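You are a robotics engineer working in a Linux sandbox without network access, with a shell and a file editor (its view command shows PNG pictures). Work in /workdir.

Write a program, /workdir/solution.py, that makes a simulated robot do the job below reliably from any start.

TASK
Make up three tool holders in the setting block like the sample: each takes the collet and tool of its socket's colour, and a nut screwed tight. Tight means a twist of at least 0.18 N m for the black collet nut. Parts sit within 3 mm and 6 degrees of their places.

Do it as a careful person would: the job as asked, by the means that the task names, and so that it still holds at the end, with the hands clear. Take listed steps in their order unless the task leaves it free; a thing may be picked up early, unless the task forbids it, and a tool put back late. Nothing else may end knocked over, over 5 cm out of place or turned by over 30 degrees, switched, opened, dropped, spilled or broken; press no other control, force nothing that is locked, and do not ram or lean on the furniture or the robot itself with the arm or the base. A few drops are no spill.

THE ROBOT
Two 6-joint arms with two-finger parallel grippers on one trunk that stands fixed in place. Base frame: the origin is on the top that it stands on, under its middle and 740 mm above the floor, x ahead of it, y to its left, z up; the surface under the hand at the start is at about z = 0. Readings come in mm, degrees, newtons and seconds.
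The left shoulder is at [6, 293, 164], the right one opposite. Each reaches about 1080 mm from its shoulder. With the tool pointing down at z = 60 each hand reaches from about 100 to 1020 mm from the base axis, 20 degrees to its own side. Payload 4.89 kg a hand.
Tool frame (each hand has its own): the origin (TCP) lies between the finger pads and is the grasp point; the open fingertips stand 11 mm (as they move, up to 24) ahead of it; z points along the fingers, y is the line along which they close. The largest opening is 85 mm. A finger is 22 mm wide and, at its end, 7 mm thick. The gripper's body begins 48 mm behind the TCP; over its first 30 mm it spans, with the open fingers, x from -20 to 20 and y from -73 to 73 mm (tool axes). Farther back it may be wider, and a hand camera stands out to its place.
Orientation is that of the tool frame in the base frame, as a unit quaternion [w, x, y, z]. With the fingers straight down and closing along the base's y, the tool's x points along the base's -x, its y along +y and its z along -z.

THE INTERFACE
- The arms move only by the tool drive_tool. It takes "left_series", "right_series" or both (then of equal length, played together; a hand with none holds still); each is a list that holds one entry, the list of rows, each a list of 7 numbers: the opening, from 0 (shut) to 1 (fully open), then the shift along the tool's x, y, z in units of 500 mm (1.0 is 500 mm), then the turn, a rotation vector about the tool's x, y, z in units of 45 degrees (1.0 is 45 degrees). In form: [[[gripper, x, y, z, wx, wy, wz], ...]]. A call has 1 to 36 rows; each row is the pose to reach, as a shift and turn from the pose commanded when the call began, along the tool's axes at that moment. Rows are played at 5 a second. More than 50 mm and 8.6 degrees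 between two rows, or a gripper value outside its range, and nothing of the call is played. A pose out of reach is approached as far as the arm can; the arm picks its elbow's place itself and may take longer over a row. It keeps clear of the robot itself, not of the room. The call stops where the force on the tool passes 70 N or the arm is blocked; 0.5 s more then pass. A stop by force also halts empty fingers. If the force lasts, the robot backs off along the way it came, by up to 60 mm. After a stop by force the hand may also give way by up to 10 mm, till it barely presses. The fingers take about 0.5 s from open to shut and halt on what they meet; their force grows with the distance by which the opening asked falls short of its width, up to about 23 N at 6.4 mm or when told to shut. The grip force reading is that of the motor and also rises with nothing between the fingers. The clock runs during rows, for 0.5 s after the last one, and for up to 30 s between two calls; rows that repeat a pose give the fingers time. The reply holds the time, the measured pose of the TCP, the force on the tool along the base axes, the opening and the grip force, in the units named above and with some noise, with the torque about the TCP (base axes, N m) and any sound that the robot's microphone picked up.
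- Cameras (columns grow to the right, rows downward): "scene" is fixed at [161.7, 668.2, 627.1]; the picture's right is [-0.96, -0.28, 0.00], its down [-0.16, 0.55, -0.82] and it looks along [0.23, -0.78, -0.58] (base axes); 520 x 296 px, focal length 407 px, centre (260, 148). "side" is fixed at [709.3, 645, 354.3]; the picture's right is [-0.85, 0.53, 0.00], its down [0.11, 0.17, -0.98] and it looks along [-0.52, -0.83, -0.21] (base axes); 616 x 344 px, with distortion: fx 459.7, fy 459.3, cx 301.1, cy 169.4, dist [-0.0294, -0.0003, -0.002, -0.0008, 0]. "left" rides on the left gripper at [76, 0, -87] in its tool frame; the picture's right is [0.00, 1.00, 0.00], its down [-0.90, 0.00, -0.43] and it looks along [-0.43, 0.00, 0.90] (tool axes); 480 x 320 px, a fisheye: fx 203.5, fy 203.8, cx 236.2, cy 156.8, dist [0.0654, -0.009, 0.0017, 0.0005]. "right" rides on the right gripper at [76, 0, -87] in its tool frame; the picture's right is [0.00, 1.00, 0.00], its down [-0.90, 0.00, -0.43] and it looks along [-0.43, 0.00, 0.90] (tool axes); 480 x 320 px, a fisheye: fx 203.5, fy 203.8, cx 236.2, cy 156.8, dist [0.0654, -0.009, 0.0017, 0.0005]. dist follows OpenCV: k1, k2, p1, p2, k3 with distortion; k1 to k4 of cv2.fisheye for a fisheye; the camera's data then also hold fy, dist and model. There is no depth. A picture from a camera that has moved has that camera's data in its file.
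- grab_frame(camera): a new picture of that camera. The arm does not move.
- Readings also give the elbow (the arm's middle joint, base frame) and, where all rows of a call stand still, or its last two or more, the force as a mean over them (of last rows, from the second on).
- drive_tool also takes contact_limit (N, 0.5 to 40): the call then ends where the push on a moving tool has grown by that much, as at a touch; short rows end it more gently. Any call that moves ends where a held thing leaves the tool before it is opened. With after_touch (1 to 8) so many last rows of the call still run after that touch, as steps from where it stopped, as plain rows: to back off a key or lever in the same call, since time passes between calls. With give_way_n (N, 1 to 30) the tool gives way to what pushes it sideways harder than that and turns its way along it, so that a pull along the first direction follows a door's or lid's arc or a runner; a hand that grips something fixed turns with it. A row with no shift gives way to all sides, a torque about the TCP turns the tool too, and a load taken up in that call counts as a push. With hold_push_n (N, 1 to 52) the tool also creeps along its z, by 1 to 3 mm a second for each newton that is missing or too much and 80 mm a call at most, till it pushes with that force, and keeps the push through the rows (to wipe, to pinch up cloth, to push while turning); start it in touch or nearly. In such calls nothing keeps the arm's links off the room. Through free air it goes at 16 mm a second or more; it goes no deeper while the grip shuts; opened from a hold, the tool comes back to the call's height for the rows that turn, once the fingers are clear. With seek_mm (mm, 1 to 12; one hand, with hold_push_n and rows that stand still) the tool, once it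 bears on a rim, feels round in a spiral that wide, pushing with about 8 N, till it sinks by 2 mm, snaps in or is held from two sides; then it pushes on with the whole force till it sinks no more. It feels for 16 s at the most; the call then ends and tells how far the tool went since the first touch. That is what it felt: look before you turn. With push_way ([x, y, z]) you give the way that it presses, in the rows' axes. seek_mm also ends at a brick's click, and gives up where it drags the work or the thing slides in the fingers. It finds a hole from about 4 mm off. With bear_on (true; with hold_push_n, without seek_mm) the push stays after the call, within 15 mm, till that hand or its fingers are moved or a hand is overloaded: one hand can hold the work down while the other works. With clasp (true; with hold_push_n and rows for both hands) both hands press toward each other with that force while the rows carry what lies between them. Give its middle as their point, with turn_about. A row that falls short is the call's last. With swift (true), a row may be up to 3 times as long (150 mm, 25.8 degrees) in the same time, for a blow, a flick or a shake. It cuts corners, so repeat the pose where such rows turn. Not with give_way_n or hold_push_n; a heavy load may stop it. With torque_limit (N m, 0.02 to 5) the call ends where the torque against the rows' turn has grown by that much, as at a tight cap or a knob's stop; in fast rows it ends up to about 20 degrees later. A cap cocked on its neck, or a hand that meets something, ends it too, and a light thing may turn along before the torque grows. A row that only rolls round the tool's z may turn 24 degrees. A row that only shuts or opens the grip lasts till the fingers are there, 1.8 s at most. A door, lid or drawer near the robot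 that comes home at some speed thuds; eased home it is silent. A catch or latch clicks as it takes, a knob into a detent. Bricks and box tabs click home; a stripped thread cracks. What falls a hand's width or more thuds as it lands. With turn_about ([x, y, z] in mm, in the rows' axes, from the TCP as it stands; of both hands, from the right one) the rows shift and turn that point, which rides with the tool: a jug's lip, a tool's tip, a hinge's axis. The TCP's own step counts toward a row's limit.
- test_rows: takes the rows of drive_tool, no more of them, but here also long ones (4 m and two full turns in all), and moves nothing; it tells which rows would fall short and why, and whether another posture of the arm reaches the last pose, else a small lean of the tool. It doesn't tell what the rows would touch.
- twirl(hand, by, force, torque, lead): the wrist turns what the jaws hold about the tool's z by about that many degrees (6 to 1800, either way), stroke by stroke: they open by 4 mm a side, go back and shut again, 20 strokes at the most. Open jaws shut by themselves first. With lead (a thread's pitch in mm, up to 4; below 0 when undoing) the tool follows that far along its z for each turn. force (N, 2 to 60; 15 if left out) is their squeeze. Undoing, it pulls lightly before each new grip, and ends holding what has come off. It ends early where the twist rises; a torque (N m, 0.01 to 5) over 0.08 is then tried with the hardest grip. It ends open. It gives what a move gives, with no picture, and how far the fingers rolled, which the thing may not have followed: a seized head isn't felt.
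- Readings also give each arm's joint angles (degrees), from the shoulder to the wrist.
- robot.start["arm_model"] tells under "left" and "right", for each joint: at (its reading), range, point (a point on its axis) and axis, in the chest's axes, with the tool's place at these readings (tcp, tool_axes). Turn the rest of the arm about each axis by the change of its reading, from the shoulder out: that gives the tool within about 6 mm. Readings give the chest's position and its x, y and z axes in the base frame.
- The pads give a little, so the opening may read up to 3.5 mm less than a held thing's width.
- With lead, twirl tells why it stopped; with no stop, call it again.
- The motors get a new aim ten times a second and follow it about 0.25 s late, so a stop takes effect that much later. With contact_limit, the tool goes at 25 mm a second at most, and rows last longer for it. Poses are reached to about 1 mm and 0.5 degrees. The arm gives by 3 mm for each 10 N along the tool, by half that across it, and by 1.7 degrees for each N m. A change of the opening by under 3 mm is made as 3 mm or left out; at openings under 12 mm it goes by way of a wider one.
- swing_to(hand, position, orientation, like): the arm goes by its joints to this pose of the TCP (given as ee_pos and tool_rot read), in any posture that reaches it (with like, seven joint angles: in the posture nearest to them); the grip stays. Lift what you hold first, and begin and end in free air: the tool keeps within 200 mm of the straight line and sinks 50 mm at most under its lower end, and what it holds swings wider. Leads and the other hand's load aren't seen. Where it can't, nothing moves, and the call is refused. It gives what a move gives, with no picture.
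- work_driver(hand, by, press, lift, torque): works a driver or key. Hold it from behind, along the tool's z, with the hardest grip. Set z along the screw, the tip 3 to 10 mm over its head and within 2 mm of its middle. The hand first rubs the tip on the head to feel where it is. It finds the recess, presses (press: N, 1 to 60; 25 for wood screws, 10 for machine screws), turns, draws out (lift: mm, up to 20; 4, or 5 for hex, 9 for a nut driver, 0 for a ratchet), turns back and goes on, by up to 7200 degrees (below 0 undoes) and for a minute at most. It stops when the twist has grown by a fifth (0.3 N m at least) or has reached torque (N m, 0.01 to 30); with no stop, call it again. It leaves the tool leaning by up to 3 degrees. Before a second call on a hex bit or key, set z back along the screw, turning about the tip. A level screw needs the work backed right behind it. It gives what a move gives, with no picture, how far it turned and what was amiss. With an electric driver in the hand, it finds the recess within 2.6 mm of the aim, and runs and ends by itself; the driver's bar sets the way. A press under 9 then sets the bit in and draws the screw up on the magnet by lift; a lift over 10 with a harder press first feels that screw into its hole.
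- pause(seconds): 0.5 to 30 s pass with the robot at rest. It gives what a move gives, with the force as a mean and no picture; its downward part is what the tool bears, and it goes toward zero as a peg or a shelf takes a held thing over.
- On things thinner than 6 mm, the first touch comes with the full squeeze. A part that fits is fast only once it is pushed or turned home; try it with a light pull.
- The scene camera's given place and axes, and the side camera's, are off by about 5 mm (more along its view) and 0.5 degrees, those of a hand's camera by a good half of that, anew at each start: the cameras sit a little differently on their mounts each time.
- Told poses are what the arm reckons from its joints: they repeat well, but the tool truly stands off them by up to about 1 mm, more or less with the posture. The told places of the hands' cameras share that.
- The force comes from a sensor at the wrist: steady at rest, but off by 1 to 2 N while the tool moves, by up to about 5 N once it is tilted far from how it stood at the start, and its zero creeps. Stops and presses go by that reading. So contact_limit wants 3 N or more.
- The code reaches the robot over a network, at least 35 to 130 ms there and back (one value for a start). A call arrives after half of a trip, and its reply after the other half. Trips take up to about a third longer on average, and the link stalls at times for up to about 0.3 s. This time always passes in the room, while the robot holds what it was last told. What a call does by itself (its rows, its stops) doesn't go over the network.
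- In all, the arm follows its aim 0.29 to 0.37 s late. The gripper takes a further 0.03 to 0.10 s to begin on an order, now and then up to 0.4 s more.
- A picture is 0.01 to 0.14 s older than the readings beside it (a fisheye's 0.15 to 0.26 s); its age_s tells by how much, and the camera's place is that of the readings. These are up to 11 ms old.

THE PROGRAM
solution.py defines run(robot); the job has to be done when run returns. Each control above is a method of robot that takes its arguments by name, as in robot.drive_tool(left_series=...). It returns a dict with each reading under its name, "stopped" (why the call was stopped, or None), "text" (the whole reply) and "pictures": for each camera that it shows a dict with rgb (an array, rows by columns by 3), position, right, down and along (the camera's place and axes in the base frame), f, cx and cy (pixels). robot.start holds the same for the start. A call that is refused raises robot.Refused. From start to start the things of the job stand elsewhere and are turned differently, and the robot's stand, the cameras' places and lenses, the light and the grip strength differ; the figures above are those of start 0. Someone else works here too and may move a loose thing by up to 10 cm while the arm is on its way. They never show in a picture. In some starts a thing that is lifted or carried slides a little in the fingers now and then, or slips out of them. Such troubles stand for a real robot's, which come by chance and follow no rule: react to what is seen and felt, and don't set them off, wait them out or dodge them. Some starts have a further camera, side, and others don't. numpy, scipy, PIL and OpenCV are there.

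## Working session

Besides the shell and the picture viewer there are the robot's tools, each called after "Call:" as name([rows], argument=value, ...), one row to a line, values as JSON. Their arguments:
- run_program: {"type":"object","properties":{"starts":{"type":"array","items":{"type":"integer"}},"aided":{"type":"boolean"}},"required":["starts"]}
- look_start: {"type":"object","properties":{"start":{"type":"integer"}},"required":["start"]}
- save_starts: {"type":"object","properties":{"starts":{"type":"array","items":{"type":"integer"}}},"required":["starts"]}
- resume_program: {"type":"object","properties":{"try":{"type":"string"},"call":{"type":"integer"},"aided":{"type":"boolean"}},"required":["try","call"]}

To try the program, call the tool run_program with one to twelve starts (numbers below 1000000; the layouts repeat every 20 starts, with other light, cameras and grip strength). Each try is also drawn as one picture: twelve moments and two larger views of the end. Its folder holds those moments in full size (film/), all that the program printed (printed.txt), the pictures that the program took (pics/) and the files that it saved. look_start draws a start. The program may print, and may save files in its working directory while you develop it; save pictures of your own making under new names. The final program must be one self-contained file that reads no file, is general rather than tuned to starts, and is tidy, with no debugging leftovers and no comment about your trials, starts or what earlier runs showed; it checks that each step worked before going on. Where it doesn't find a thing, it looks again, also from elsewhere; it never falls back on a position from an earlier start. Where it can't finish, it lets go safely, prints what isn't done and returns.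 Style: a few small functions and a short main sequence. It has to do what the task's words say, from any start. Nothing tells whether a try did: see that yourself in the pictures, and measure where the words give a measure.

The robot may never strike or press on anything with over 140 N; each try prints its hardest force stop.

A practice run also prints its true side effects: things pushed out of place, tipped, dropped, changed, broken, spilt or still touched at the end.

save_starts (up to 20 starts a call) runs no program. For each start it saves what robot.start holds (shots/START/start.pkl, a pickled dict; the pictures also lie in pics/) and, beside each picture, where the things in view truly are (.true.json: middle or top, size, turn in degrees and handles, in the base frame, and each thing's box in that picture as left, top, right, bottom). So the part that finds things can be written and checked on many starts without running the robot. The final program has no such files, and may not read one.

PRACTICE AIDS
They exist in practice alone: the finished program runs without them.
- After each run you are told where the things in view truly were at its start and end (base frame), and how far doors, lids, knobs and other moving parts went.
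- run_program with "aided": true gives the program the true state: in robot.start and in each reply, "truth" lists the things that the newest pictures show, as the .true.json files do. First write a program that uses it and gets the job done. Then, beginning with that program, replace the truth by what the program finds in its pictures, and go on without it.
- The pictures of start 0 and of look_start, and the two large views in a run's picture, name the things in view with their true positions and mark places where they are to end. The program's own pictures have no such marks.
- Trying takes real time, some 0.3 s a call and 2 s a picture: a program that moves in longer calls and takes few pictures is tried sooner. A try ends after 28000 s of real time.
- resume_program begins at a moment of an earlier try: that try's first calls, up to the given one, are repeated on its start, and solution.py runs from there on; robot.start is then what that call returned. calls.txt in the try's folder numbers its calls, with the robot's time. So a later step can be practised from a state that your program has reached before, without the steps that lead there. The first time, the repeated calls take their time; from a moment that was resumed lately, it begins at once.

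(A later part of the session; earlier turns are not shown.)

```bash
cd /workdir; ls; cat build.sh; wc -l src/*.py; cat src/a_shapes.py
```

```text
__pycache__
arm0.py
build.sh
cam0.py
data.py
dev.py
e1.py
e2.py
e3.py
e4.py
e5.py
e6.py
e7.py
fit0.py
lib0.py
lint.py
m5.npy
mc.py
mock.py
mounts.npy
off.py
old
pics
q1.py
q10.py
q11.py
q12.py
q13.py
q14.py
q15.py
q16.py
q17.py
q18.py
q19.py
q2.py
q20.py
q21.py
q22.py
q23.py
q24.py
q25.py
q26.py
q27.py
q28.py
q29.py
q3.py
q30.py
q31.py
q32.py
q33.py
q34.py
q35.py
q36.py
q37.py
q4.py
q5.py
q6.py
q7.py
q8.py
q9.py
res.py
runs
sheet.py
shots
show.py
solution.py
src
start0
sub.py
t1.py
t2.py
t3.py
t4.py
t_arm.py
t_plan.py
truth.py
v
x1.py
x2.py
x3.py
x4.py
#!/bin/bash
# ./build.sh final | ./build.sh "OPT.update(...)"
cd /workdir/src
if [ "$1" = final ]; then cat a_shapes.py b_arm.py c_sight.py d_find.py e_job.py > ../solution.py
else cat a_shapes.py b_arm.py c_sight.py d_find.py e_job.py > ../solution.py; python -c "
import sys; open('../solution.py','a').write(open('z_dev.py').read().replace('#OPT',sys.argv[1]))" "$1"; fi
python -m py_compile ../solution.py && wc -l ../solution.py
  277 src/a_shapes.py
  259 src/b_arm.py
  183 src/c_sight.py
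  160 src/d_find.py
   51 src/dev_eye0.py
  156 src/dev_job0.py
  365 src/e_job.py
  102 src/z_dev.py
 1553 total
"""Makes up three tool holders in the setting block: holder, collet, tool, nut, tightened.

The right arm does the work and sees through its hand camera; the left arm is parked.
Lengths are in mm, angles in degrees. A hand pose is (x, y, z, yaw, tilt), where the
tilt is about the line along which the fingers close.
"""
import heapq
import itertools
from collections import Counter, namedtuple
from dataclasses import dataclass, field, replace

import cv2
import numpy as np
from scipy.optimize import least_squares, minimize
from scipy.spatial.transform import Rotation

UP = np.array([0.0, 0.0, 1.0])
COLOURS = ('yellow', 'blue', 'red')


class Trouble(Exception):
    """A step did not go as planned."""


# ---------------------------------------------------------------- shapes

Piece = namedtuple('Piece', 'paint centre half radius corners')


def rod(paint, z0, z1, r0, r1=None, limits=(np.inf, np.inf), at=(0, 0)):
    """A cylinder or cone along z, cut off flat at the limits in x and y."""
    ring = np.c_[np.cos(np.arange(32) * np.pi / 16), np.sin(np.arange(32) * np.pi / 16)]
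    corners = np.vstack([np.c_[np.clip(r * ring, np.negative(limits), limits) + at, np.full(32, z)]
                         for z, r in ((z0, r0), (z1, r1 or r0))])
    return Piece(paint, np.array([*at, (z0 + z1) / 2]), np.ptp(corners, axis=0) / 2, max(r0, r1 or r0), corners)


def box(paint, z0, z1, half_x, half_y, at=(0, 0)):
    return rod(paint, z0, z1, 1.15 * np.hypot(half_x, half_y), limits=(half_x, half_y), at=at)


def tool_shape(paint, tip, radius, length):
    return [rod('own', 39.5, 48, radius), rod(paint, 0, 17, radius), rod(paint, 17, 39.5, radius),
            rod(paint, 48, length - 5, radius, 0.8 * radius), rod(tip, length - 5, length - 1, 0.8 * radius, 0.6 * radius)]


# The first piece of each shape is the one by which it is spotted.
SOCKET_PITCH = 72
SHAPES = {
    'holder': [rod('dark', 34, 49, 21.3, limits=(22, 17.3)), rod('chrome', 0, 34, 7.5, 12.7), rod('dark', 49, 59.5, 14),
               rod('steel', 59.5, 73.5, 13.8)],
    'collet': [rod('own', 23.5, 32, 11), rod('chrome', 0, 23.5, 8, 11), rod(None, 32, 33, 6), rod('steel', 0, 0.1, 8)],
    'nut': [rod('dark', 1, 18, 18.2), rod('dark', 18, 22.8, 18.2, 13.5), rod('glossy', 22.8, 22.9, 13.5),
            rod('dark', 22.9, 23, 7), rod('hollow', 0.9, 1, 14)],
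    'tap': tool_shape('dark', 'dark', 4, 76),
    'reamer': tool_shape('chrome', 'steel', 5, 82),
    'drill': tool_shape('yellow', 'yellow', 6, 88),
    'socket': [box('own', 41, 47, 13, 6, at=(0, 24.75)), box('own', 41, 47, 13, 6, at=(0, -24.75)),
               box('grey', 0, 41, 36, 32), rod('dark', 41, 41.1, 13.5)],
    'tab': [box('grey', 0, 8, 9, 20), rod('dark', 8, 12, 6)],
    'rack': [box('white', 39, 40, 100, 32), box('grey', 0, 39, 100, 32)],
    'stand': [box('white', 21, 22, 75, 48), box('grey', 0, 21, 75, 48)],
    'sample': [box('grey', 0, 8, 45, 56, at=(-9, 0)), box('grey', 8, 46, 31, 32), rod('dark', 46, 102, 20), rod('yellow', 102, 150, 5)],
    'can': [rod('red', 132, 178, 31), rod('white', 25, 132, 33), rod('red', 0, 25, 33)],
}
TOOLS = {'yellow': 'tap', 'blue': 'reamer', 'red': 'drill'}
LYING = {'holder': (68, 90), 'collet': (83,), 'nut': (90,), 'tap': (90,), 'reamer': (90,), 'drill': (90,)}
ROUND = ('collet', 'nut', 'can', *TOOLS.values())


def turn(axis, degrees):
    c, s = np.cos(np.radians(degrees)), np.sin(np.radians(degrees))
    return np.array({'y': [[c, 0, s], [0, 1, 0], [-s, 0, c]], 'z': [[c, -s, 0], [s, c, 0], [0, 0, 1]]}[axis])


def heading(vector):
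    return np.degrees(np.arctan2(vector[1], vector[0]))


def wrapped(degrees, period=360):
    return (degrees + period / 2) % period - period / 2


@dataclass(eq=False)
class Thing:
    """A rigid thing: the middle of its lower face, and its axes as columns."""
    kind: str
    foot: np.ndarray
    axes: np.ndarray = field(default_factory=lambda: np.eye(3))
    colour: str = None

    def paint(self, piece):
        """Shiny faces are bright where they mirror the ceiling; upright chrome mirrors what lies round it, and has no paint."""
        chrome, glossy = ('steel', 'dark') if self.lying else (None, 'steel')
        return {'own': self.colour, 'chrome': chrome, 'glossy': glossy}.get(piece.paint, piece.paint)

    def at(self, *local):
        return self.foot + self.axes @ local

    def carried(self, origin, axes):
        return replace(self, foot=origin + axes @ self.foot, axes=axes @ self.axes)

    def seen_from(self, origin, axes):
        return replace(self, foot=axes.T @ (self.foot - origin), axes=axes.T @ self.axes)

    def resting_at(self, height):
        return replace(self, foot=self.foot + (height - self.bottom) * UP)

    def shifted(self, by):
        """Shifted by the first three numbers and turned about its middle by the last three."""
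        turned = cv2.Rodrigues(np.radians(by[3:]))[0]
        return replace(self, foot=self.middle + by[:3] + turned @ (self.foot - self.middle), axes=turned @ self.axes)

    @property
    def name(self):
        return self.kind, self.colour

    @property
    def radius(self):
        return max(np.linalg.norm(p.corners - [0, 0, self.length / 2], axis=1).max() for p in SHAPES[self.kind])

    @property
    def length(self):
        return max(p.centre[2] + p.half[2] for p in SHAPES[self.kind])

    @property
    def middle(self):
        return self.at(0, 0, self.length / 2)

    @property
    def lean(self):
        return np.degrees(np.arccos(np.clip(self.axes[2, 2], -1, 1)))

    @property
    def bearing(self):
        return heading(self.axes[:, 2]) if 8 < self.lean < 172 else 0

    @property
    def lying(self):
        return abs(self.axes[2, 2]) < 0.9

    @property
    def bottom(self):
        return self.foot[2] + min(0, *((piece.corners @ self.axes[2]).min() for piece in SHAPES[self.kind]))

    @property
    def mark(self):
        return self.at(*SHAPES[self.kind][0].centre)

    def balls(self):
        return np.array([(*self.at(0, 0, p.centre[2] + t * p.half[2]), min(p.half[:2]))
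                         for p in SHAPES[self.kind] for t in (-0.6, 0, 0.6)])

    def surface(self):
        rings = [piece.corners[:32] * (1 - t) + piece.corners[32:] * t for piece in SHAPES[self.kind] for t in np.linspace(0, 1, 7)]
        return self.foot + np.vstack(rings) @ self.axes.T

    def hides(self, piece, point, eye):
        """Whether the piece may stand between the point and the eye."""
        point, eye = (np.array([point, eye]) - self.foot) @ self.axes - piece.centre
        nearest = np.clip(point, -piece.half, piece.half)
        return (nearest - point) @ (eye - nearest) > 0

    def gap(self, balls):
        local = (balls[:, :3] - self.foot) @ self.axes
        gaps = []
        for piece in SHAPES[self.kind]:
            d = np.abs(local - piece.centre)
            out = np.maximum(d - piece.half, 0)
            across = np.maximum(np.hypot(out[:, 0], out[:, 1]), np.hypot(d[:, 0], d[:, 1]) - piece.radius)
            gaps.append((np.hypot(across, out[:, 2]) - balls[:, 3]).min())
        return min(gaps)


# ---------------------------------------------------------------- the robot's body

SHOULDERS = {'right': np.array([60.0, -420, 164]), 'left': np.array([60.0, 420, 164])}
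UPPER_ARM, FOREARM, WRIST_OFFSET, HAND_LENGTH = 425, 392, 134, 242


def chain(a, b, radius, count):
    t = np.arange(count)[:, None] / (count - 1)
    return np.append(a, radius) * (1 - t) + np.append(b, radius) * t


MAST = np.vstack([chain((0, 0, 0), (0, 0, 30), 55, 2), chain((-85, 0, 100), (65, 0, 100), 30, 5),
                  chain((10, 0, 110), (-230, 0, 900), 32, 20)])


def frame(pose):
    return np.array(pose[:3], float), turn('z', pose[3]) @ np.diag([-1.0, 1, -1]) @ turn('y', pose[4])


def backed(pose, distance):
    origin, axes = frame(pose)
    return np.r_[origin - distance * axes[:, 2], pose[3:]]


def raised(pose, height):
    return pose + np.array([0, 0, height, 0, 0])


def fingertip(width):
    return 24.5 - 13.5 * (width / 85) ** 2.6


def hand_balls(width):
    """Balls that fill the hand, in the tool frame."""
    tip, balls = fingertip(width), []
    for side in (-1, 1):
        y = side * (width / 2 + 4)
        balls += [chain((x, y, tip - 3.5), (x, y, tip - 36), 4.2, 6) for x in (-7.5, 0, 7.5)]
        balls += [chain((0, y + side * 2, tip - 22), (0, y + side * 5, tip - 36), 6, 2)]
        balls += [chain((x, y + side * 7, tip - 48), (x, side * (46 + 0.18 * width), -66), 12, 4) for x in (-8, 8)]
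    return np.vstack(balls + [chain((0, -45, -70), (0, 45, -70), 22, 5), chain((0, 0, -105), (0, 0, -225), 41, 5),
                              [(76, 0, -90, 22), (50, 0, -112, 12), (-45, 0, -100, 24)]])


def placed(balls, pose):
    origin, axes = frame(pose)
    return np.c_[origin + balls[:, :3] @ axes.T, balls[:, 3]]


def wrist_polar(hand, pose):
    """Radius and bearing of the wrist about the arm's base, and the bearing of the arm's plane."""
    offset = backed(pose, HAND_LENGTH)[:3] - SHOULDERS[hand]
    radius, side = np.hypot(*offset[:2]), 1 if hand == 'right' else -1
    return radius, heading(offset), heading(offset) - side * np.degrees(np.arcsin(min(1, WRIST_OFFSET / radius)))


def arm_balls(hand, pose):
    """Balls that fill the arm's inner and outer links, and how far the joints are from their ends."""
    radius, _, plane = wrist_polar(hand, pose)
    shoulder, wrist, side = SHOULDERS[hand], backed(pose, HAND_LENGTH)[:3], 1 if hand == 'right' else -1
    out, inward = (turn('z', plane) * [1, side, 1]).T[:2]
    link = np.cross(frame(pose)[1][:, 2], inward) * side
    link /= np.linalg.norm(link)
    end = wrist - 100 * link - 127 * inward
    ahead, above = (end - shoulder) @ out, (end - shoulder)[2]
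    span = np.hypot(ahead, above)
    rise = np.arctan2(above, ahead) + np.arccos(min(1, (UPPER_ARM ** 2 + span ** 2 - FOREARM ** 2) / (2 * UPPER_ARM * span)))
    elbow = shoulder + UPPER_ARM * (np.cos(rise) * out + np.sin(rise) * UP)
    inner = [chain(shoulder - 160 * UP, shoulder + 20 * UP, 70, 4), chain(shoulder + 60 * inward, shoulder + 150 * inward, 62, 3),
             chain(shoulder + 138 * inward, elbow + 138 * inward, 50, 8), chain(elbow + 30 * inward, elbow + 150 * inward, 58, 3)]
    outer = [chain(elbow + 7 * inward, end, 40, 9), chain(end - 15 * inward, end + 120 * inward, 42, 4),
             chain(wrist - 110 * link, wrist, 42, 4)]
    return np.vstack(inner), np.vstack(outer), min(radius - 200, span - 170, 795 - span, 160 - abs(wrapped(pose[3] - plane)))


def ball_gap(a, b):
    return (np.linalg.norm(a[:, None, :3] - b[:, :3], axis=2) - a[:, None, 3] - b[:, 3]).min()


def sweep(hand, start, goal, bulge=0):
    """Poses from start to goal round the arm's base, so that the wrist never winds past its stop."""
    def polar(pose):
        radius, bearing, plane = wrist_polar(hand, pose)
        return np.array([radius, bearing, pose[2], plane - bearing + wrapped(pose[3] - plane), pose[4]])

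    poses = []
    for t in np.linspace(0, 1, 12):
        radius, bearing, z, yaw, tilt = polar(start) * (1 - t) + polar(goal) * t
        wrist = SHOULDERS[hand] + (radius + bulge * np.sin(np.pi * t)) * turn('z', bearing)[:, 0]
        x, y = backed(np.r_[wrist, bearing + yaw, tilt], -HAND_LENGTH)[:2]
        poses.append(np.array([x, y, z, bearing + yaw, tilt]))
    return poses


def spaced(poses, step):
    """The way through the poses, in even steps of at most this length and 8 degrees."""
    way = np.array(poses)
    way[:, 3] = np.unwrap(way[:, 3], period=360)
    legs = np.diff(way, axis=0)
    steps = np.maximum(np.linalg.norm(legs[:, :3], axis=1) / step, np.hypot(legs[:, 3], legs[:, 4]) / 8)
    marks = np.r_[0, np.cumsum(steps + 1e-6)]
    stops = np.linspace(0, marks[-1], int(np.ceil(marks[-1])) + 1)[1:]
    return list(np.array([np.interp(stops, marks, column) for column in way.T]).T)
```

```bash
cd /workdir; cat src/b_arm.py
```

```text
# ---------------------------------------------------------------- driving an arm

class Arm:
    def __init__(self, robot, hand):
        self.robot, self.hand, self.reply = robot, hand, robot.start
        self.opening, self.held = 85, None
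        self.aim = self.measured()

    def read(self, name):
        return self.reply[f'{self.hand}_{name}']

    def measured(self):
        return np.array(self.read('ee_pos'), float), Rotation.from_quat(np.roll(self.read('tool_rot'), -1)).as_matrix()

    @property
    def pose(self):
        origin, axes = self.aim
        return np.r_[origin, heading(axes[:, 1]) - 90, np.degrees(np.arctan2(axes[2, 0], -axes[2, 2]))]

    def series(self, poses):
        origin, axes = self.aim
        rows = [[self.opening / 85, *(axes.T @ (p - origin) / 500), *Rotation.from_matrix(axes.T @ r).as_rotvec(degrees=True) / 45]
                for p, r in map(frame, poses)]
        return {f'{self.hand}_series': [np.array(rows).tolist()]}

    def reaches(self, poses):
        return 'fall short' not in self.robot.test_rows(**self.series(poses))['text']

    def lag(self):
        return np.linalg.norm(self.measured()[0] - self.aim[0])

    def drive(self, poses, **options):
        """Plays the poses as rows; says whether they all ran."""
        self.reply = self.robot.drive_tool(**self.series(poses), **options)
        self.aim = frame(poses[-1])
        if not self.reply['stopped'] and self.lag() > 4:
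            self.reply = self.robot.pause(seconds=1)
        arrived = not self.reply['stopped'] and self.lag() < 8
        if self.reply['stopped'] or (self.lag() > 4 and np.linalg.norm(self.read('wrist_force')) < 8):
            self.aim = self.measured()
        return arrived

    def rest(self):
        """Lets the hand come to rest in free air, and goes on from where it then is."""
        self.reply = self.robot.pause(seconds=0.5)
        self.aim = self.measured()

    def follow(self, poses, step=45, rest=0, **options):
        way = spaced([self.pose, *poses], step) + [poses[-1]] * rest
        return all(self.drive(way[i:i + 22], **options) for i in range(0, len(way), 22))

    def move(self, *poses, **options):
        if not self.follow(poses, **options):
            raise Trouble((self.reply['stopped'] or 'the arm fell short').split('): ')[-1].split(';')[0])

    def settle(self, pose):
        """Moves to the pose, and takes out what the joints fall short by."""
        self.move(pose, rest=2)
        miss = pose[:2] - self.measured()[0][:2]
        if np.hypot(*miss) > 0.35:
            self.move(pose + np.r_[0.7 * miss, 0, 0, 0], rest=2)

    def touch(self, pose, step=3):
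        """Moves to the pose or until it meets something; says whether it got there."""
        return self.follow([pose], step=step, contact_limit=5)

    def seek(self):
        """Presses down and feels round for a hole."""
        self.drive([self.pose] * 3, hold_push_n=8, seek_mm=5, push_way=(-self.aim[1][2]).tolist())
        self.aim = self.measured()

    def twirl(self, by, **options):
        """Turns what lies between the fingers; gives by how many degrees."""
        self.reply = self.robot.twirl(hand=self.hand, by=by, **options)
        self.aim = self.measured()
        return np.copysign(self.reply['fingers rolled'], by)

    def check_hold(self):
        if self.read('grip_width') < PINCHES[self.held.kind].width - 3:
            raise Trouble(f'the {self.held.kind} has slipped out')

    def grip(self, opening):
        self.opening = opening
        self.drive([self.pose] * 2)
        return self.read('grip_width')


# ---------------------------------------------------------------- finding a clear way

HUB = np.array([400.0, -150, 300, 0, 0])


@dataclass
class Room:
    """What stands in the way of the right arm: things, the walls round the bench, and the robot itself."""
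    things: list = field(default_factory=list)
    fitted: list = field(default_factory=list)
    bench: np.ndarray = field(default_factory=lambda: np.array([[-np.inf] * 2, [np.inf] * 2]))
    body: np.ndarray = field(default_factory=MAST.copy)

    def all(self, *kinds):
        return [thing for thing in self.things if thing.kind in kinds]

    def fixtures(self):
        return [thing for thing in self.things if thing.kind not in PINCHES]

    def loose(self):
        return [part for part in self.all(*PINCHES) if part not in self.fitted]

    def missing(self, names):
        return list((Counter(names) - Counter(thing.name for thing in self.things)).elements())

    def on_bench(self, points, margin=0):
        return np.all((self.bench[0] + margin < points[..., :2]) & (points[..., :2] < self.bench[1] - margin), axis=-1)

    def clearance(self, pose, hand, but=()):
        """The least room to spare at this pose; the hand is given as balls in the tool frame."""
        inner, outer, joints = arm_balls('right', pose)
        hand = placed(hand, pose)
        whole = np.vstack([hand, inner[7:], outer])
        walls = min((whole[:, 1] - whole[:, 3]).min() - self.bench[0, 1], self.bench[1, 0] - (whole[:, 0] + whole[:, 3]).max())
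        far = min(joints, walls - 20, ball_gap(hand, inner) - 30, ball_gap(outer[9:], inner[:15]) - 35, ball_gap(whole, self.body) - 15)
        if far < 0:
            return far
        near = np.vstack([hand, outer + [0, 0, 0, 15]])
        return min([far + 15, (hand[:, 2] - hand[:, 3]).min() + 1.5] + [thing.gap(near) for thing in self.things if thing not in but])

    def direct_ways(self, start, goal, hand):
        """Yields clear ways, shortest first, each as three legs: up, across and down."""
        first, last = self.clearance(start, hand), self.clearance(goal, hand)
        lifts = (0, 25, 55, 100, 160)
        for up, down, bulge in sorted(itertools.product(lifts, lifts, (0, 70, -90, 150)), key=lambda detour: np.abs(detour).sum()):
            across = sweep('right', raised(start, up), raised(goal, down), bulge)
            poses = spaced([start, *across, goal], 20)
            if all(self.clearance(poses[i], hand) > min(14, first + 4 * i - 1, last + 4 * (len(poses) - 1 - i) - 1)
                   for i in sorted(range(len(poses)), key=lambda i: i % 5)):
                yield [across[:1]] * (up > 0) + [across] + [[goal]] * (down > 0)

    def ways(self, start, goal, hand):
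        yield from self.direct_ways(start, goal, hand)
        for there, on in zip(self.direct_ways(start, HUB, hand), self.direct_ways(HUB, goal, hand)):
            yield there + on


def hand_with(opening, held):
    """Balls that fill the hand and the held part, which may have slid down in the fingers."""
    if not held:
        return hand_balls(opening)
    return np.vstack([hand_balls(opening), held.balls(), chain(held.foot, held.at(0, 0, -15), 5, 3)])


def best_first(options, clearance, ample=8):
    """Yields the clear ones of the (cost, option) pairs, cheapest first; room short of ample adds to the cost."""
    queue = [(cost, i, False, option) for i, (cost, option) in enumerate(options)]
    heapq.heapify(queue)
    while queue:
        cost, i, checked, option = heapq.heappop(queue)
        if checked:
            yield option
        elif (spare := clearance(option)) > 0:
            heapq.heappush(queue, (cost + max(0, ample - spare), i, True, option))


def travel(arm, room, goal, *onward):
    """Takes the hand to the goal if it can get there and on through the further poses; says whether it did."""
    for legs in itertools.islice(room.ways(arm.pose, goal, hand_with(arm.opening, arm.held)), 2):
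        if arm.reaches([*itertools.chain(*legs), *onward]):
            for leg in legs:
                arm.move(*leg)
            return True
    return False


def travel_to_any(arm, room, options):
    for poses in itertools.islice(options, 12):
        if travel(arm, room, *poses):
            return poses
    raise Trouble('there is no clear way')


# ---------------------------------------------------------------- grasps

# Where a part is held for fitting: its width there, the height on it, and how low on it a finger may reach.
Pinch = namedtuple('Pinch', 'width height lowest')
PINCHES = {'holder': Pinch(28, 65, 50.5), 'collet': Pinch(22, 28, 18.5), 'nut': Pinch(38, 17, 7),
           'tap': Pinch(8, 58, 38), 'reamer': Pinch(10, 58, 38), 'drill': Pinch(12, 58, 38)}
Grasp = namedtuple('Grasp', 'height depth spin tilt shift fits')
MOST_TILT = 56


def grasp_pose(part, grasp):
    """The hand's pose, with the fingertips past the part's axis but off the ground; and the width between the pads."""
    yaw = part.bearing + grasp.spin
    axes = frame([0, 0, 0, yaw, grasp.tilt])[1]
    tips = part.at(0, 0, grasp.height) + axes @ [grasp.shift, 0, grasp.depth]
    tips[2] = max(tips[2], max(0, part.bottom) + 1 + 11 * abs(axes[2, 0]))
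    x, y, z = ((part.surface() - tips) @ axes).T
    y = np.append(y[(abs(x) < 11) & (z < 0)], 0)
    return np.r_[tips + axes @ [0, (y.min() + y.max()) / 2, -fingertip(np.ptp(y))], yaw, grasp.tilt], np.ptp(y)


def fitting_grasps(part):
    """Yields the grasps in which a part can go into its place, each with a cost; the camera must see a tool from its side."""
    width, height, lowest = PINCHES[part.kind]
    if part.lean <= 8:
        turns = [(spin, tilt, tilt, abs(tilt)) for spin in range(0, 360, 15) for tilt in range(-45, 1 if part.kind in TOOLS.values() else 46, 15)]
    else:
        slants = [(min(45, part.lean) + more, abs(more)) for more in (0, -7, 7, -15)]
        turns = [(90 - 90 * side, side * (part.lean - slant), slant, cost) for side in (1, -1) for slant, cost in slants]
    for (spin, tilt, slant, cost), shift in itertools.product(turns, (0, -5, 5)):
        depth = (height - lowest - 11 * abs(np.sin(np.radians(slant)))) / np.cos(np.radians(slant))
        grasp = Grasp(height, np.clip(depth, 3.5, 20), spin, tilt, shift, True)
        if abs(tilt) < 62 and abs(grasp_pose(part, grasp)[1] - width) < 3:
            yield 0.1 * cost + 0.4 * abs(shift), grasp


def moving_grasps(part):
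    """Yields grasps that only serve to move or turn a fallen part, across it, from end to end or askew, each with a cost."""
    middle = part.length / 2
    holds = [(middle, depth, spin, 0) for depth in (7, 20) for spin in range(0, 360, 15)]
    holds += [(height, 5, spin, 0) for height in np.linspace(6, part.length - 6, 4) for spin in (0, 180)]
    holds += [(middle, 20, spin, shift) for spin in (90, 270) for shift in (-6, 6)]
    for (height, depth, spin, shift), tilt in itertools.product(holds * bool(part.lean > 8), range(-60, 61, 15)):
        _, closing, along = part.axes[:, 2] @ frame([0, 0, 0, part.bearing + spin, tilt])[1]
        cost = 6 * along + 30 * (along > 0.8) + 10 * abs(closing) * (spin % 90 > 0) + 0.2 * abs(closing) * (20 - depth)
        yield cost + 0.1 * abs(height - middle) + (tilt / 45) ** 4 + 0.4 * abs(shift), Grasp(height, depth, spin, tilt, shift, False)


def resting_tilt(held):
    """The hand's tilt that brings the held part nearest to a way in which it can rest: upright if it can be."""
    def cost(tilt):
        pose = [0, 0, 0, 0, tilt]
        part, fingers = held.carried(*frame(pose)), placed(hand_balls(30), pose)
        leans = LYING[part.kind] if part.kind in TOOLS.values() else (0, LYING[part.kind][0], 180)
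        return (min(abs(part.lean - lean) + 0.05 * lean for lean in leans) + 0.02 * abs(tilt)
                + 2 * max(0, part.bottom - (fingers[:, 2] - fingers[:, 3]).min()))

    return min(range(-MOST_TILT, MOST_TILT + 1), key=cost)


def upright_tilt(held):
    return np.degrees(np.arctan2(held.axes[0, 2], -held.axes[2, 2]))


def put_pose(held, target, yaw):
    """The hand's pose, at this yaw, that stands the held part upright on the target."""
    turns = np.array([0, 0, 0, yaw, upright_tilt(held)])
    return np.r_[target.foot - frame(turns)[1] @ held.foot, turns[3:]]


def put_yaws(held, target):
    """Yaws for putting the part down, each with a cost; a holder's flats should face the socket's keys."""
    if held.kind != 'holder':
        return [(yaw, 0) for yaw in range(0, 360, 15)]
    upright = frame(put_pose(held, target, 0))[1] @ held.axes
    fitting = heading(target.axes[:, 0]) - heading(upright[:, 0])
    return [(fitting + spin, 30 * (spin % 180 > 0)) for spin in range(0, 360, 20)]
```

```bash
cd /workdir; cat src/e_job.py
```

```text
# ---------------------------------------------------------------- looking

SURVEY = [(400, -100, 320, 0, 0), (500, -400, 320, 0, 0), (340, -400, 300, 0, 20), (230, -200, 300, 30, 20),
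          (230, 160, 320, 0, 0), (480, 190, 300, 0, 0), (520, 200, 300, 0, -20)]
WIDER_SURVEY = [(300, -560, 260, -30, 15), (620, -480, 260, 0, 0), (640, -150, 260, 0, 0), (600, 150, 260, 20, 0),
                (420, 380, 260, 40, 0), (220, 330, 260, 40, 20), (200, 40, 260, 30, 30), (260, -220, 240, 60, 30)]
CAMERA = np.array([76.0, 0, -87])


class Eye:
    """The camera on the right hand."""

    def __init__(self, arm, room):
        self.arm, self.room, self.mount = arm, room, np.zeros(6)

    def look(self):
        arm = self.arm
        arm.rest()
        links = np.vstack([*arm_balls('right', arm.pose)[:2], self.room.body]) + [0, 0, 0, 12]
        hand = placed(hand_balls(arm.read('grip_width')), arm.pose)
        hand[hand[:, 3] > 10, 3] += 5
        return View(arm.robot.grab_frame(camera='right')['pictures']['right'], np.vstack([hand, links]), self.mount)

    def look_from(self, places):
        """A view from each place that the hand can get to; a place is a list of poses to choose from."""
        self.arm.opening = 85
        return [self.look() for poses in places if any(travel(self.arm, self.room, np.array(pose, float)) for pose in poses)]

    def survey(self, poses):
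        return self.look_from([pose] for pose in poses)

    def look_round(self, point, distance):
        """Slanting views of the point from three sides."""
        def poses(side):
            for swerve, slope, twist, farther in itertools.product((0, -30, 30, -60, 60, 180), (28, 45), (0, -60, 60), (0, 60)):
                camera = point + turn('z', side + swerve) @ turn('y', -slope) @ UP * (distance + farther)
                turns = [side + swerve + twist, 0]
                pose = np.r_[camera - frame([0, 0, 0, *turns])[1] @ CAMERA, turns]
                if self.room.clearance(pose, hand_balls(85)) > 12:
                    yield pose

        outward = heading(point - SHOULDERS['right']) - 20
        return self.look_from(itertools.islice(poses(outward + side), 6) for side in (110, 0, -110))


def find_fixtures(eye, room):
    """Finds the bench, the block and what else stands about, and the camera's mount; gives the views taken."""
    views = []
    for poses in (SURVEY, WIDER_SURVEY):
        views += eye.survey(poses)
        room.bench = bench_bounds(views)
        discover(views, room, FIXTURES)
        if len(room.all('socket')) == 3:
            break
    else:
        raise Trouble('the setting block is not to be seen')
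    for kind, distance in (('stand', 220), ('socket', 260)):
        if room.all(kind):
            views += eye.look_round(np.mean([thing.foot for thing in room.all(kind)], axis=0) + 45 * UP, distance)
    eye.mount, room.things = calibrate(views, room.all('socket'))
    discover(views, room, FIXTURES)
    return views


def find_parts(eye, room, views):
    """Takes stock from the views, and looks farther for as long as parts are missing."""
    take_stock(views, room)
    for poses in (SURVEY, WIDER_SURVEY):
        if room.missing(PARTS):
            views = views + eye.survey(poses)
            take_stock(views, room)


# ---------------------------------------------------------------- picking up

HOVER, NEAR, LIFT = 115, 55, 60


def turn_cost(arm, pose):
    return abs(wrapped(pose[3] - wrist_polar('right', pose)[2]) - wrapped(arm.pose[3] - wrist_polar('right', arm.pose)[2])) / 200


def grasp_clearance(room, part, grasp, opening):
    """The least room to spare while the hand comes in, shuts and lifts."""
    (pose, width), hand = grasp_pose(part, grasp), hand_balls(opening)
    spare = room.clearance(pose, hand, [part])
    later = [(backed(pose, HOVER), hand), (backed(pose, 30), hand), (pose, hand_balls(width)), (raised(pose, LIFT), hand_balls(width))]
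    return min([spare] + [room.clearance(*state, [part]) for state in later if spare > 0])


def clear_grasps(arm, room, part, variety):
    """Yields the best clear grasp for each turn of the hand, those for fitting first, each with the opening for it."""
    def options(grasps):
        for cost, grasp in grasps:
            pose, width = grasp_pose(part, grasp)
            cost += turn_cost(arm, pose) + variety * chance.random()
            yield from ((cost + 0.2 * (18 - play), (grasp, width + play)) for play in (18, 8) if width + play <= 85)

    chance = np.random.default_rng(variety)
    for grasps in (fitting_grasps, moving_grasps):
        turns = set()
        for grasp, opening in best_first(options(grasps(part)), lambda option: grasp_clearance(room, part, *option)):
            if (grasp.spin, grasp.tilt) not in turns:
                turns.add((grasp.spin, grasp.tilt))
                yield grasp, opening


def can_deliver(arm, room, part, grasp, target):
    pose, width = grasp_pose(part, grasp)
    held, others = part.seen_from(*frame(pose)), replace(room, things=[thing for thing in room.things if thing is not part])
    return any(next(others.ways(raised(pose, LIFT), above, hand_with(width, held)), None)
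               for above, _ in itertools.islice(put_options(arm, others, held, target), 3))


def hover_over(arm, room, part, target, variety):
    """Takes the open hand over the part for the best grasp, if possible one that also suits the target."""
    options = clear_grasps(arm, room, part, variety)
    best = list(itertools.islice(options, 10))
    suitable = (option for option in best if target and option[0].fits and can_deliver(arm, room, part, option[0], target))
    for grasp, arm.opening in itertools.chain(suitable, best, itertools.islice(options, 60)):
        pose, _ = grasp_pose(part, grasp)
        if travel(arm, room, backed(pose, HOVER), backed(pose, -8), raised(pose, LIFT)):
            return grasp
    raise Trouble(f'there is no clear grasp of the {part.kind}')


def approach(eye, part, target, variety):
    """Brings the hand close to the part, looking at it on the way, until the looks agree; gives the grasp."""
    def confirmed(views):
        before, _ = grasp_pose(part, grasp)
        refit(views, room, part)
        change = grasp_pose(part, grasp)[0] - before
        return np.linalg.norm(change[:3]) < 4 and abs(wrapped(change[3])) < 7

    arm, room = eye.arm, eye.room
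    sides = eye.look_round(part.middle, 190) if part.lean > 8 or part.bottom > 6 or variety else []
    if sides:
        refit(sides, room, part, fit_fallen)
    for _ in range(4):
        grasp = hover_over(arm, room, part, target, variety)
        if confirmed(views := sides + [eye.look()]):
            arm.move(backed(grasp_pose(part, grasp)[0], NEAR))
            if confirmed(views + [eye.look()]):
                return grasp
    raise Trouble(f'the {part.kind} does not keep still')


def pick(eye, part, target, variety):
    """Lifts the part; says whether it is held in a way that allows fitting it."""
    arm, grasp = eye.arm, approach(eye, part, target, variety)
    pose, width = grasp_pose(part, grasp)
    eye.room.things.remove(part)
    arm.touch(pose, step=5)
    if np.linalg.norm(arm.pose[:3] - pose[:3]) > (6 if part.lying else 3):
        raise Trouble(f'the fingers met something on the way to the {part.kind}')
    if not (width - 3 if grasp.fits else 4) < arm.grip(0) < width + (3 if grasp.fits else 9):
        raise Trouble(f'the fingers missed the {part.kind}')
    arm.held = part.seen_from(*arm.measured())
    arm.held.foot[1] -= arm.held.at(0, 0, grasp.height)[1]
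    arm.move(raised(arm.pose, LIFT), step=20)
    return grasp.fits


# ---------------------------------------------------------------- putting down

# The height of a fitted part's foot; above that: where it is let go of, has surely entered its hole, and is carried in.
Seat = namedtuple('Seat', 'height release entered approach')
SEATS = {'holder': Seat(8, 1, 25, 64), 'collet': Seat(60, 6, 16, 44), 'nut': Seat(78, 0, 11, 86),
         'tap': Seat(60, 1, 27, 66), 'reamer': Seat(60, 1, 27, 66), 'drill': Seat(60, 1, 27, 66)}


def put_options(arm, room, held, target):
    """Yields the clear ways to put the held part in its place, each as the poses of approach and release."""
    seat, hand, options = SEATS[held.kind], hand_balls(PINCHES[held.kind].width + 12), []
    for yaw, cost in put_yaws(held, target):
        pose = put_pose(held, target, yaw)
        if abs(pose[4]) < MOST_TILT:
            options.append((cost + turn_cost(arm, pose), (raised(pose, seat.approach), raised(pose, seat.release))))
    return best_first(options, lambda poses: min(room.clearance(pose, hand) for pose in poses))


def insert(arm, pose):
    """Lowers the held part to the pose, feeling for the hole if it catches; says whether it went all the way."""
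    seat = SEATS[arm.held.kind]
    arm.settle(raised(pose, arm.pose[2] - pose[2]))
    for _ in range(2):
        if not arm.touch(raised(arm.pose, pose[2] - arm.pose[2])) and arm.pose[2] > pose[2] + 1.5:
            arm.check_hold()
            arm.seek()
        arm.check_hold()
        if arm.pose[2] - pose[2] + seat.release < seat.entered:
            return arm.pose[2] < pose[2] + 1.5
    raise Trouble(f'the {arm.held.kind} does not go in')


def let_go(arm, rise):
    arm.held = None
    arm.grip(min(85, arm.read('grip_width') + 12))
    arm.move(raised(arm.pose, rise))


def inspect(views, room, target):
    """Enters what stands in the target's place: as fitted if it is down in its seat, else as a loose part."""
    scorer = Scorer([view for view in views if view.shows(target.mark)], room, target)
    found = scorer.fit(best_spin(scorer, target), freedoms(target, 0, 6))
    spin = wrapped(heading(found.thing.axes[:, 0]) - heading(target.axes[:, 0]), 180)
    if found.match > LEAST_MATCH:
        seated = found.thing.foot[2] - target.foot[2] < (3 if target.kind == 'holder' else 7) and abs(spin) < 20
        room.things.append(target if seated else found.thing)
        room.fitted += [target] * bool(seated)


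def put(eye, target):
    arm, room = eye.arm, eye.room
    _, pose = travel_to_any(arm, room, put_options(arm, room, arm.held, target))
    all_the_way = insert(arm, pose)
    let_go(arm, 70)
    if all_the_way and Scorer([eye.look()], room, target).rate(target).match > LEAST_MATCH:
        room.things.append(target)
        room.fitted.append(target)
    else:
        inspect(eye.look_round(target.mark, 200), room, target)


def set_down(arm, room):
    """Puts the held part on a spot of the bench that leaves room to take it up again."""
    def clearance(poses):
        part = arm.held.carried(*frame(poses[1]))
        regrasp = grasp_pose(part, Grasp(part.length / 2, 0, 0, part.lean - 45 if part.lying else 0, 0, False))[0]
        if min(room.clearance(pose, hand_balls(85)) for pose in (poses[0], backed(regrasp, 20), backed(regrasp, HOVER))) < 10:
            return 0
        return min(thing.gap(placed(hand_with(85, arm.held), pose)) for thing in room.things for pose in (poses[1], regrasp))

    tilt = resting_tilt(arm.held)
    height = -arm.held.carried(*frame([0, 0, 0, 0, tilt])).bottom
    poses = [np.array([x, y, height, yaw, tilt]) for x in range(200, 600, 50) for y in range(-500, 250, 50) for yaw in range(0, 360, 60)]
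    options = [(np.linalg.norm(pose[:2] - arm.pose[:2]) / 20 + turn_cost(arm, pose), (raised(pose, LIFT), pose)) for pose in poses]
    _, pose = travel_to_any(arm, room, best_first(options, clearance, 40))
    arm.touch(raised(pose, -4), step=4)
    let_go(arm, LIFT)


def free_hand(arm, room):
    rise = LIFT * (arm.pose[2] < 150)
    if arm.held and arm.read('grip_width') > 3:
        arm.follow([raised(arm.pose, rise)])
        set_down(arm, room)
    else:
        let_go(arm, rise)


def recover(eye, target):
    """Frees the hand, then finds the parts anew."""
    arm, room = eye.arm, eye.room
    free_hand(arm, room)
    if room.missing(PARTS):
        place = np.r_[arm.pose[:2], 20]
        views = eye.look_round(place, 260)
        if np.linalg.norm(place - target.foot) < 130 and target.name in room.missing(PARTS):
            inspect(views, room, target)
        find_parts(eye, room, views)


def fetch(eye, target, variety):
    """Brings the best placed part to the target; if a loose neighbour hems it in, moves that aside instead."""
    arm, room = eye.arm, eye.room
    parts = [part for part in room.loose() if part.name == target.name]
    if not parts:
        raise Trouble(f'no {target.kind} is to be seen')
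    part = min(parts, key=lambda part: np.linalg.norm(part.foot - target.foot) + 300 * part.lying)
    if not any(clear_grasps(arm, room, part, variety)):
        for other in sorted(room.loose(), key=lambda other: other.gap(part.balls())):
            if other is not part and other.gap(part.balls()) < 40 and any(clear_grasps(arm, room, other, variety)):
                pick(eye, other, None, variety)
                return set_down(arm, room)
    if pick(eye, part, target, variety) and next(put_options(arm, room, arm.held, target), None):
        put(eye, target)
    else:
        set_down(arm, room)


def fit_part(eye, target):
    """Seats a part of the target's kind and colour; after a mishap it looks round and tries again."""
    for attempt in range(15):
        try:
            if attempt:
                recover(eye, target)
            if target not in eye.room.fitted:
                fetch(eye, target, attempt)
        except Trouble as trouble:
            print(f'Trying again: {trouble}')
        if target in eye.room.fitted:
            return
    raise Trouble(f'the {target.kind} could not be fitted')


# ---------------------------------------------------------------- tightening

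TWIST, PITCH, THREAD_TURNS = 0.32, 1.5, 3


def tighten(arm, room, nut):
    """Screws the nut down until the wrist feels the twist; if that comes too early, backs it off and starts again."""
    arm.opening, turned = 52, 0
    above = np.r_[nut.at(0, 0, 120), 0, 0]
    travel_to_any(arm, room, [(above, raised(above, -90))])
    for _ in range(6):
        grip = np.r_[nut.at(0, 0, 31 - PITCH * np.clip(turned / 360, 0, THREAD_TURNS)), arm.pose[3], 0]
        arm.move(grip, step=5, contact_limit=8)
        arm.settle(grip)
        turned += arm.twirl(600, lead=PITCH, torque=TWIST)
        felt = arm.reply['stopped'] or ''
        if 'torque' in felt or 'too hard' in felt:
            if turned > 180 * THREAD_TURNS:
                return arm.move(raised(arm.pose, 30), *sweep('right', raised(arm.pose, 30), above))
            turned += arm.twirl(-turned - 90, lead=-PITCH)
            arm.grip(52)
    raise Trouble('the nut does not get tight')


# ---------------------------------------------------------------- the job

PARKED = np.array([-105.0, 870, 350, 110, 0])


def park_left_arm(robot):
    arm = Arm(robot, 'left')
    arm.move(*sweep('left', arm.pose, PARKED))
    return np.vstack(arm_balls('left', PARKED)[:2])


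def plan(sockets):
    """The places to fill, in order; holders and collets go in first, while no tool stands in the hand's way."""
    def place(kind, socket):
        return Thing(kind, socket.at(0, 0, SEATS[kind].height), socket.axes, None if kind in ('holder', 'nut') else socket.colour)

    sockets = sorted(sockets, key=lambda socket: COLOURS.index(socket.colour))
    return ([place(kind, socket) for kind in ('holder', 'collet') for socket in sockets]
            + [place(kind, socket) for socket in sockets for kind in (TOOLS[socket.colour], 'nut')])


def give_up(arm, room, reason, left):
    print(f'Not done, as {reason}. Still to fit or tighten:', ', '.join(' '.join(filter(None, name[::-1])) for name in left))
    try:
        free_hand(arm, room)
    except Trouble as trouble:
        print(f'The hand could not be freed: {trouble}')


def run(robot):
    arm, room, left = Arm(robot, 'right'), Room(), list(PARTS)
    eye = Eye(arm, room)
    try:
        room.body = np.vstack([MAST, park_left_arm(robot)])
        find_parts(eye, room, find_fixtures(eye, room))
        for target in plan(room.all('socket')):
            fit_part(eye, target)
            if target.kind == 'nut':
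                tighten(arm, room, target)
            left.remove(target.name)
        print('All three tool holders are made up and tight.')
    except (Trouble, robot.Refused) as trouble:
        give_up(arm, room, trouble, left)
```

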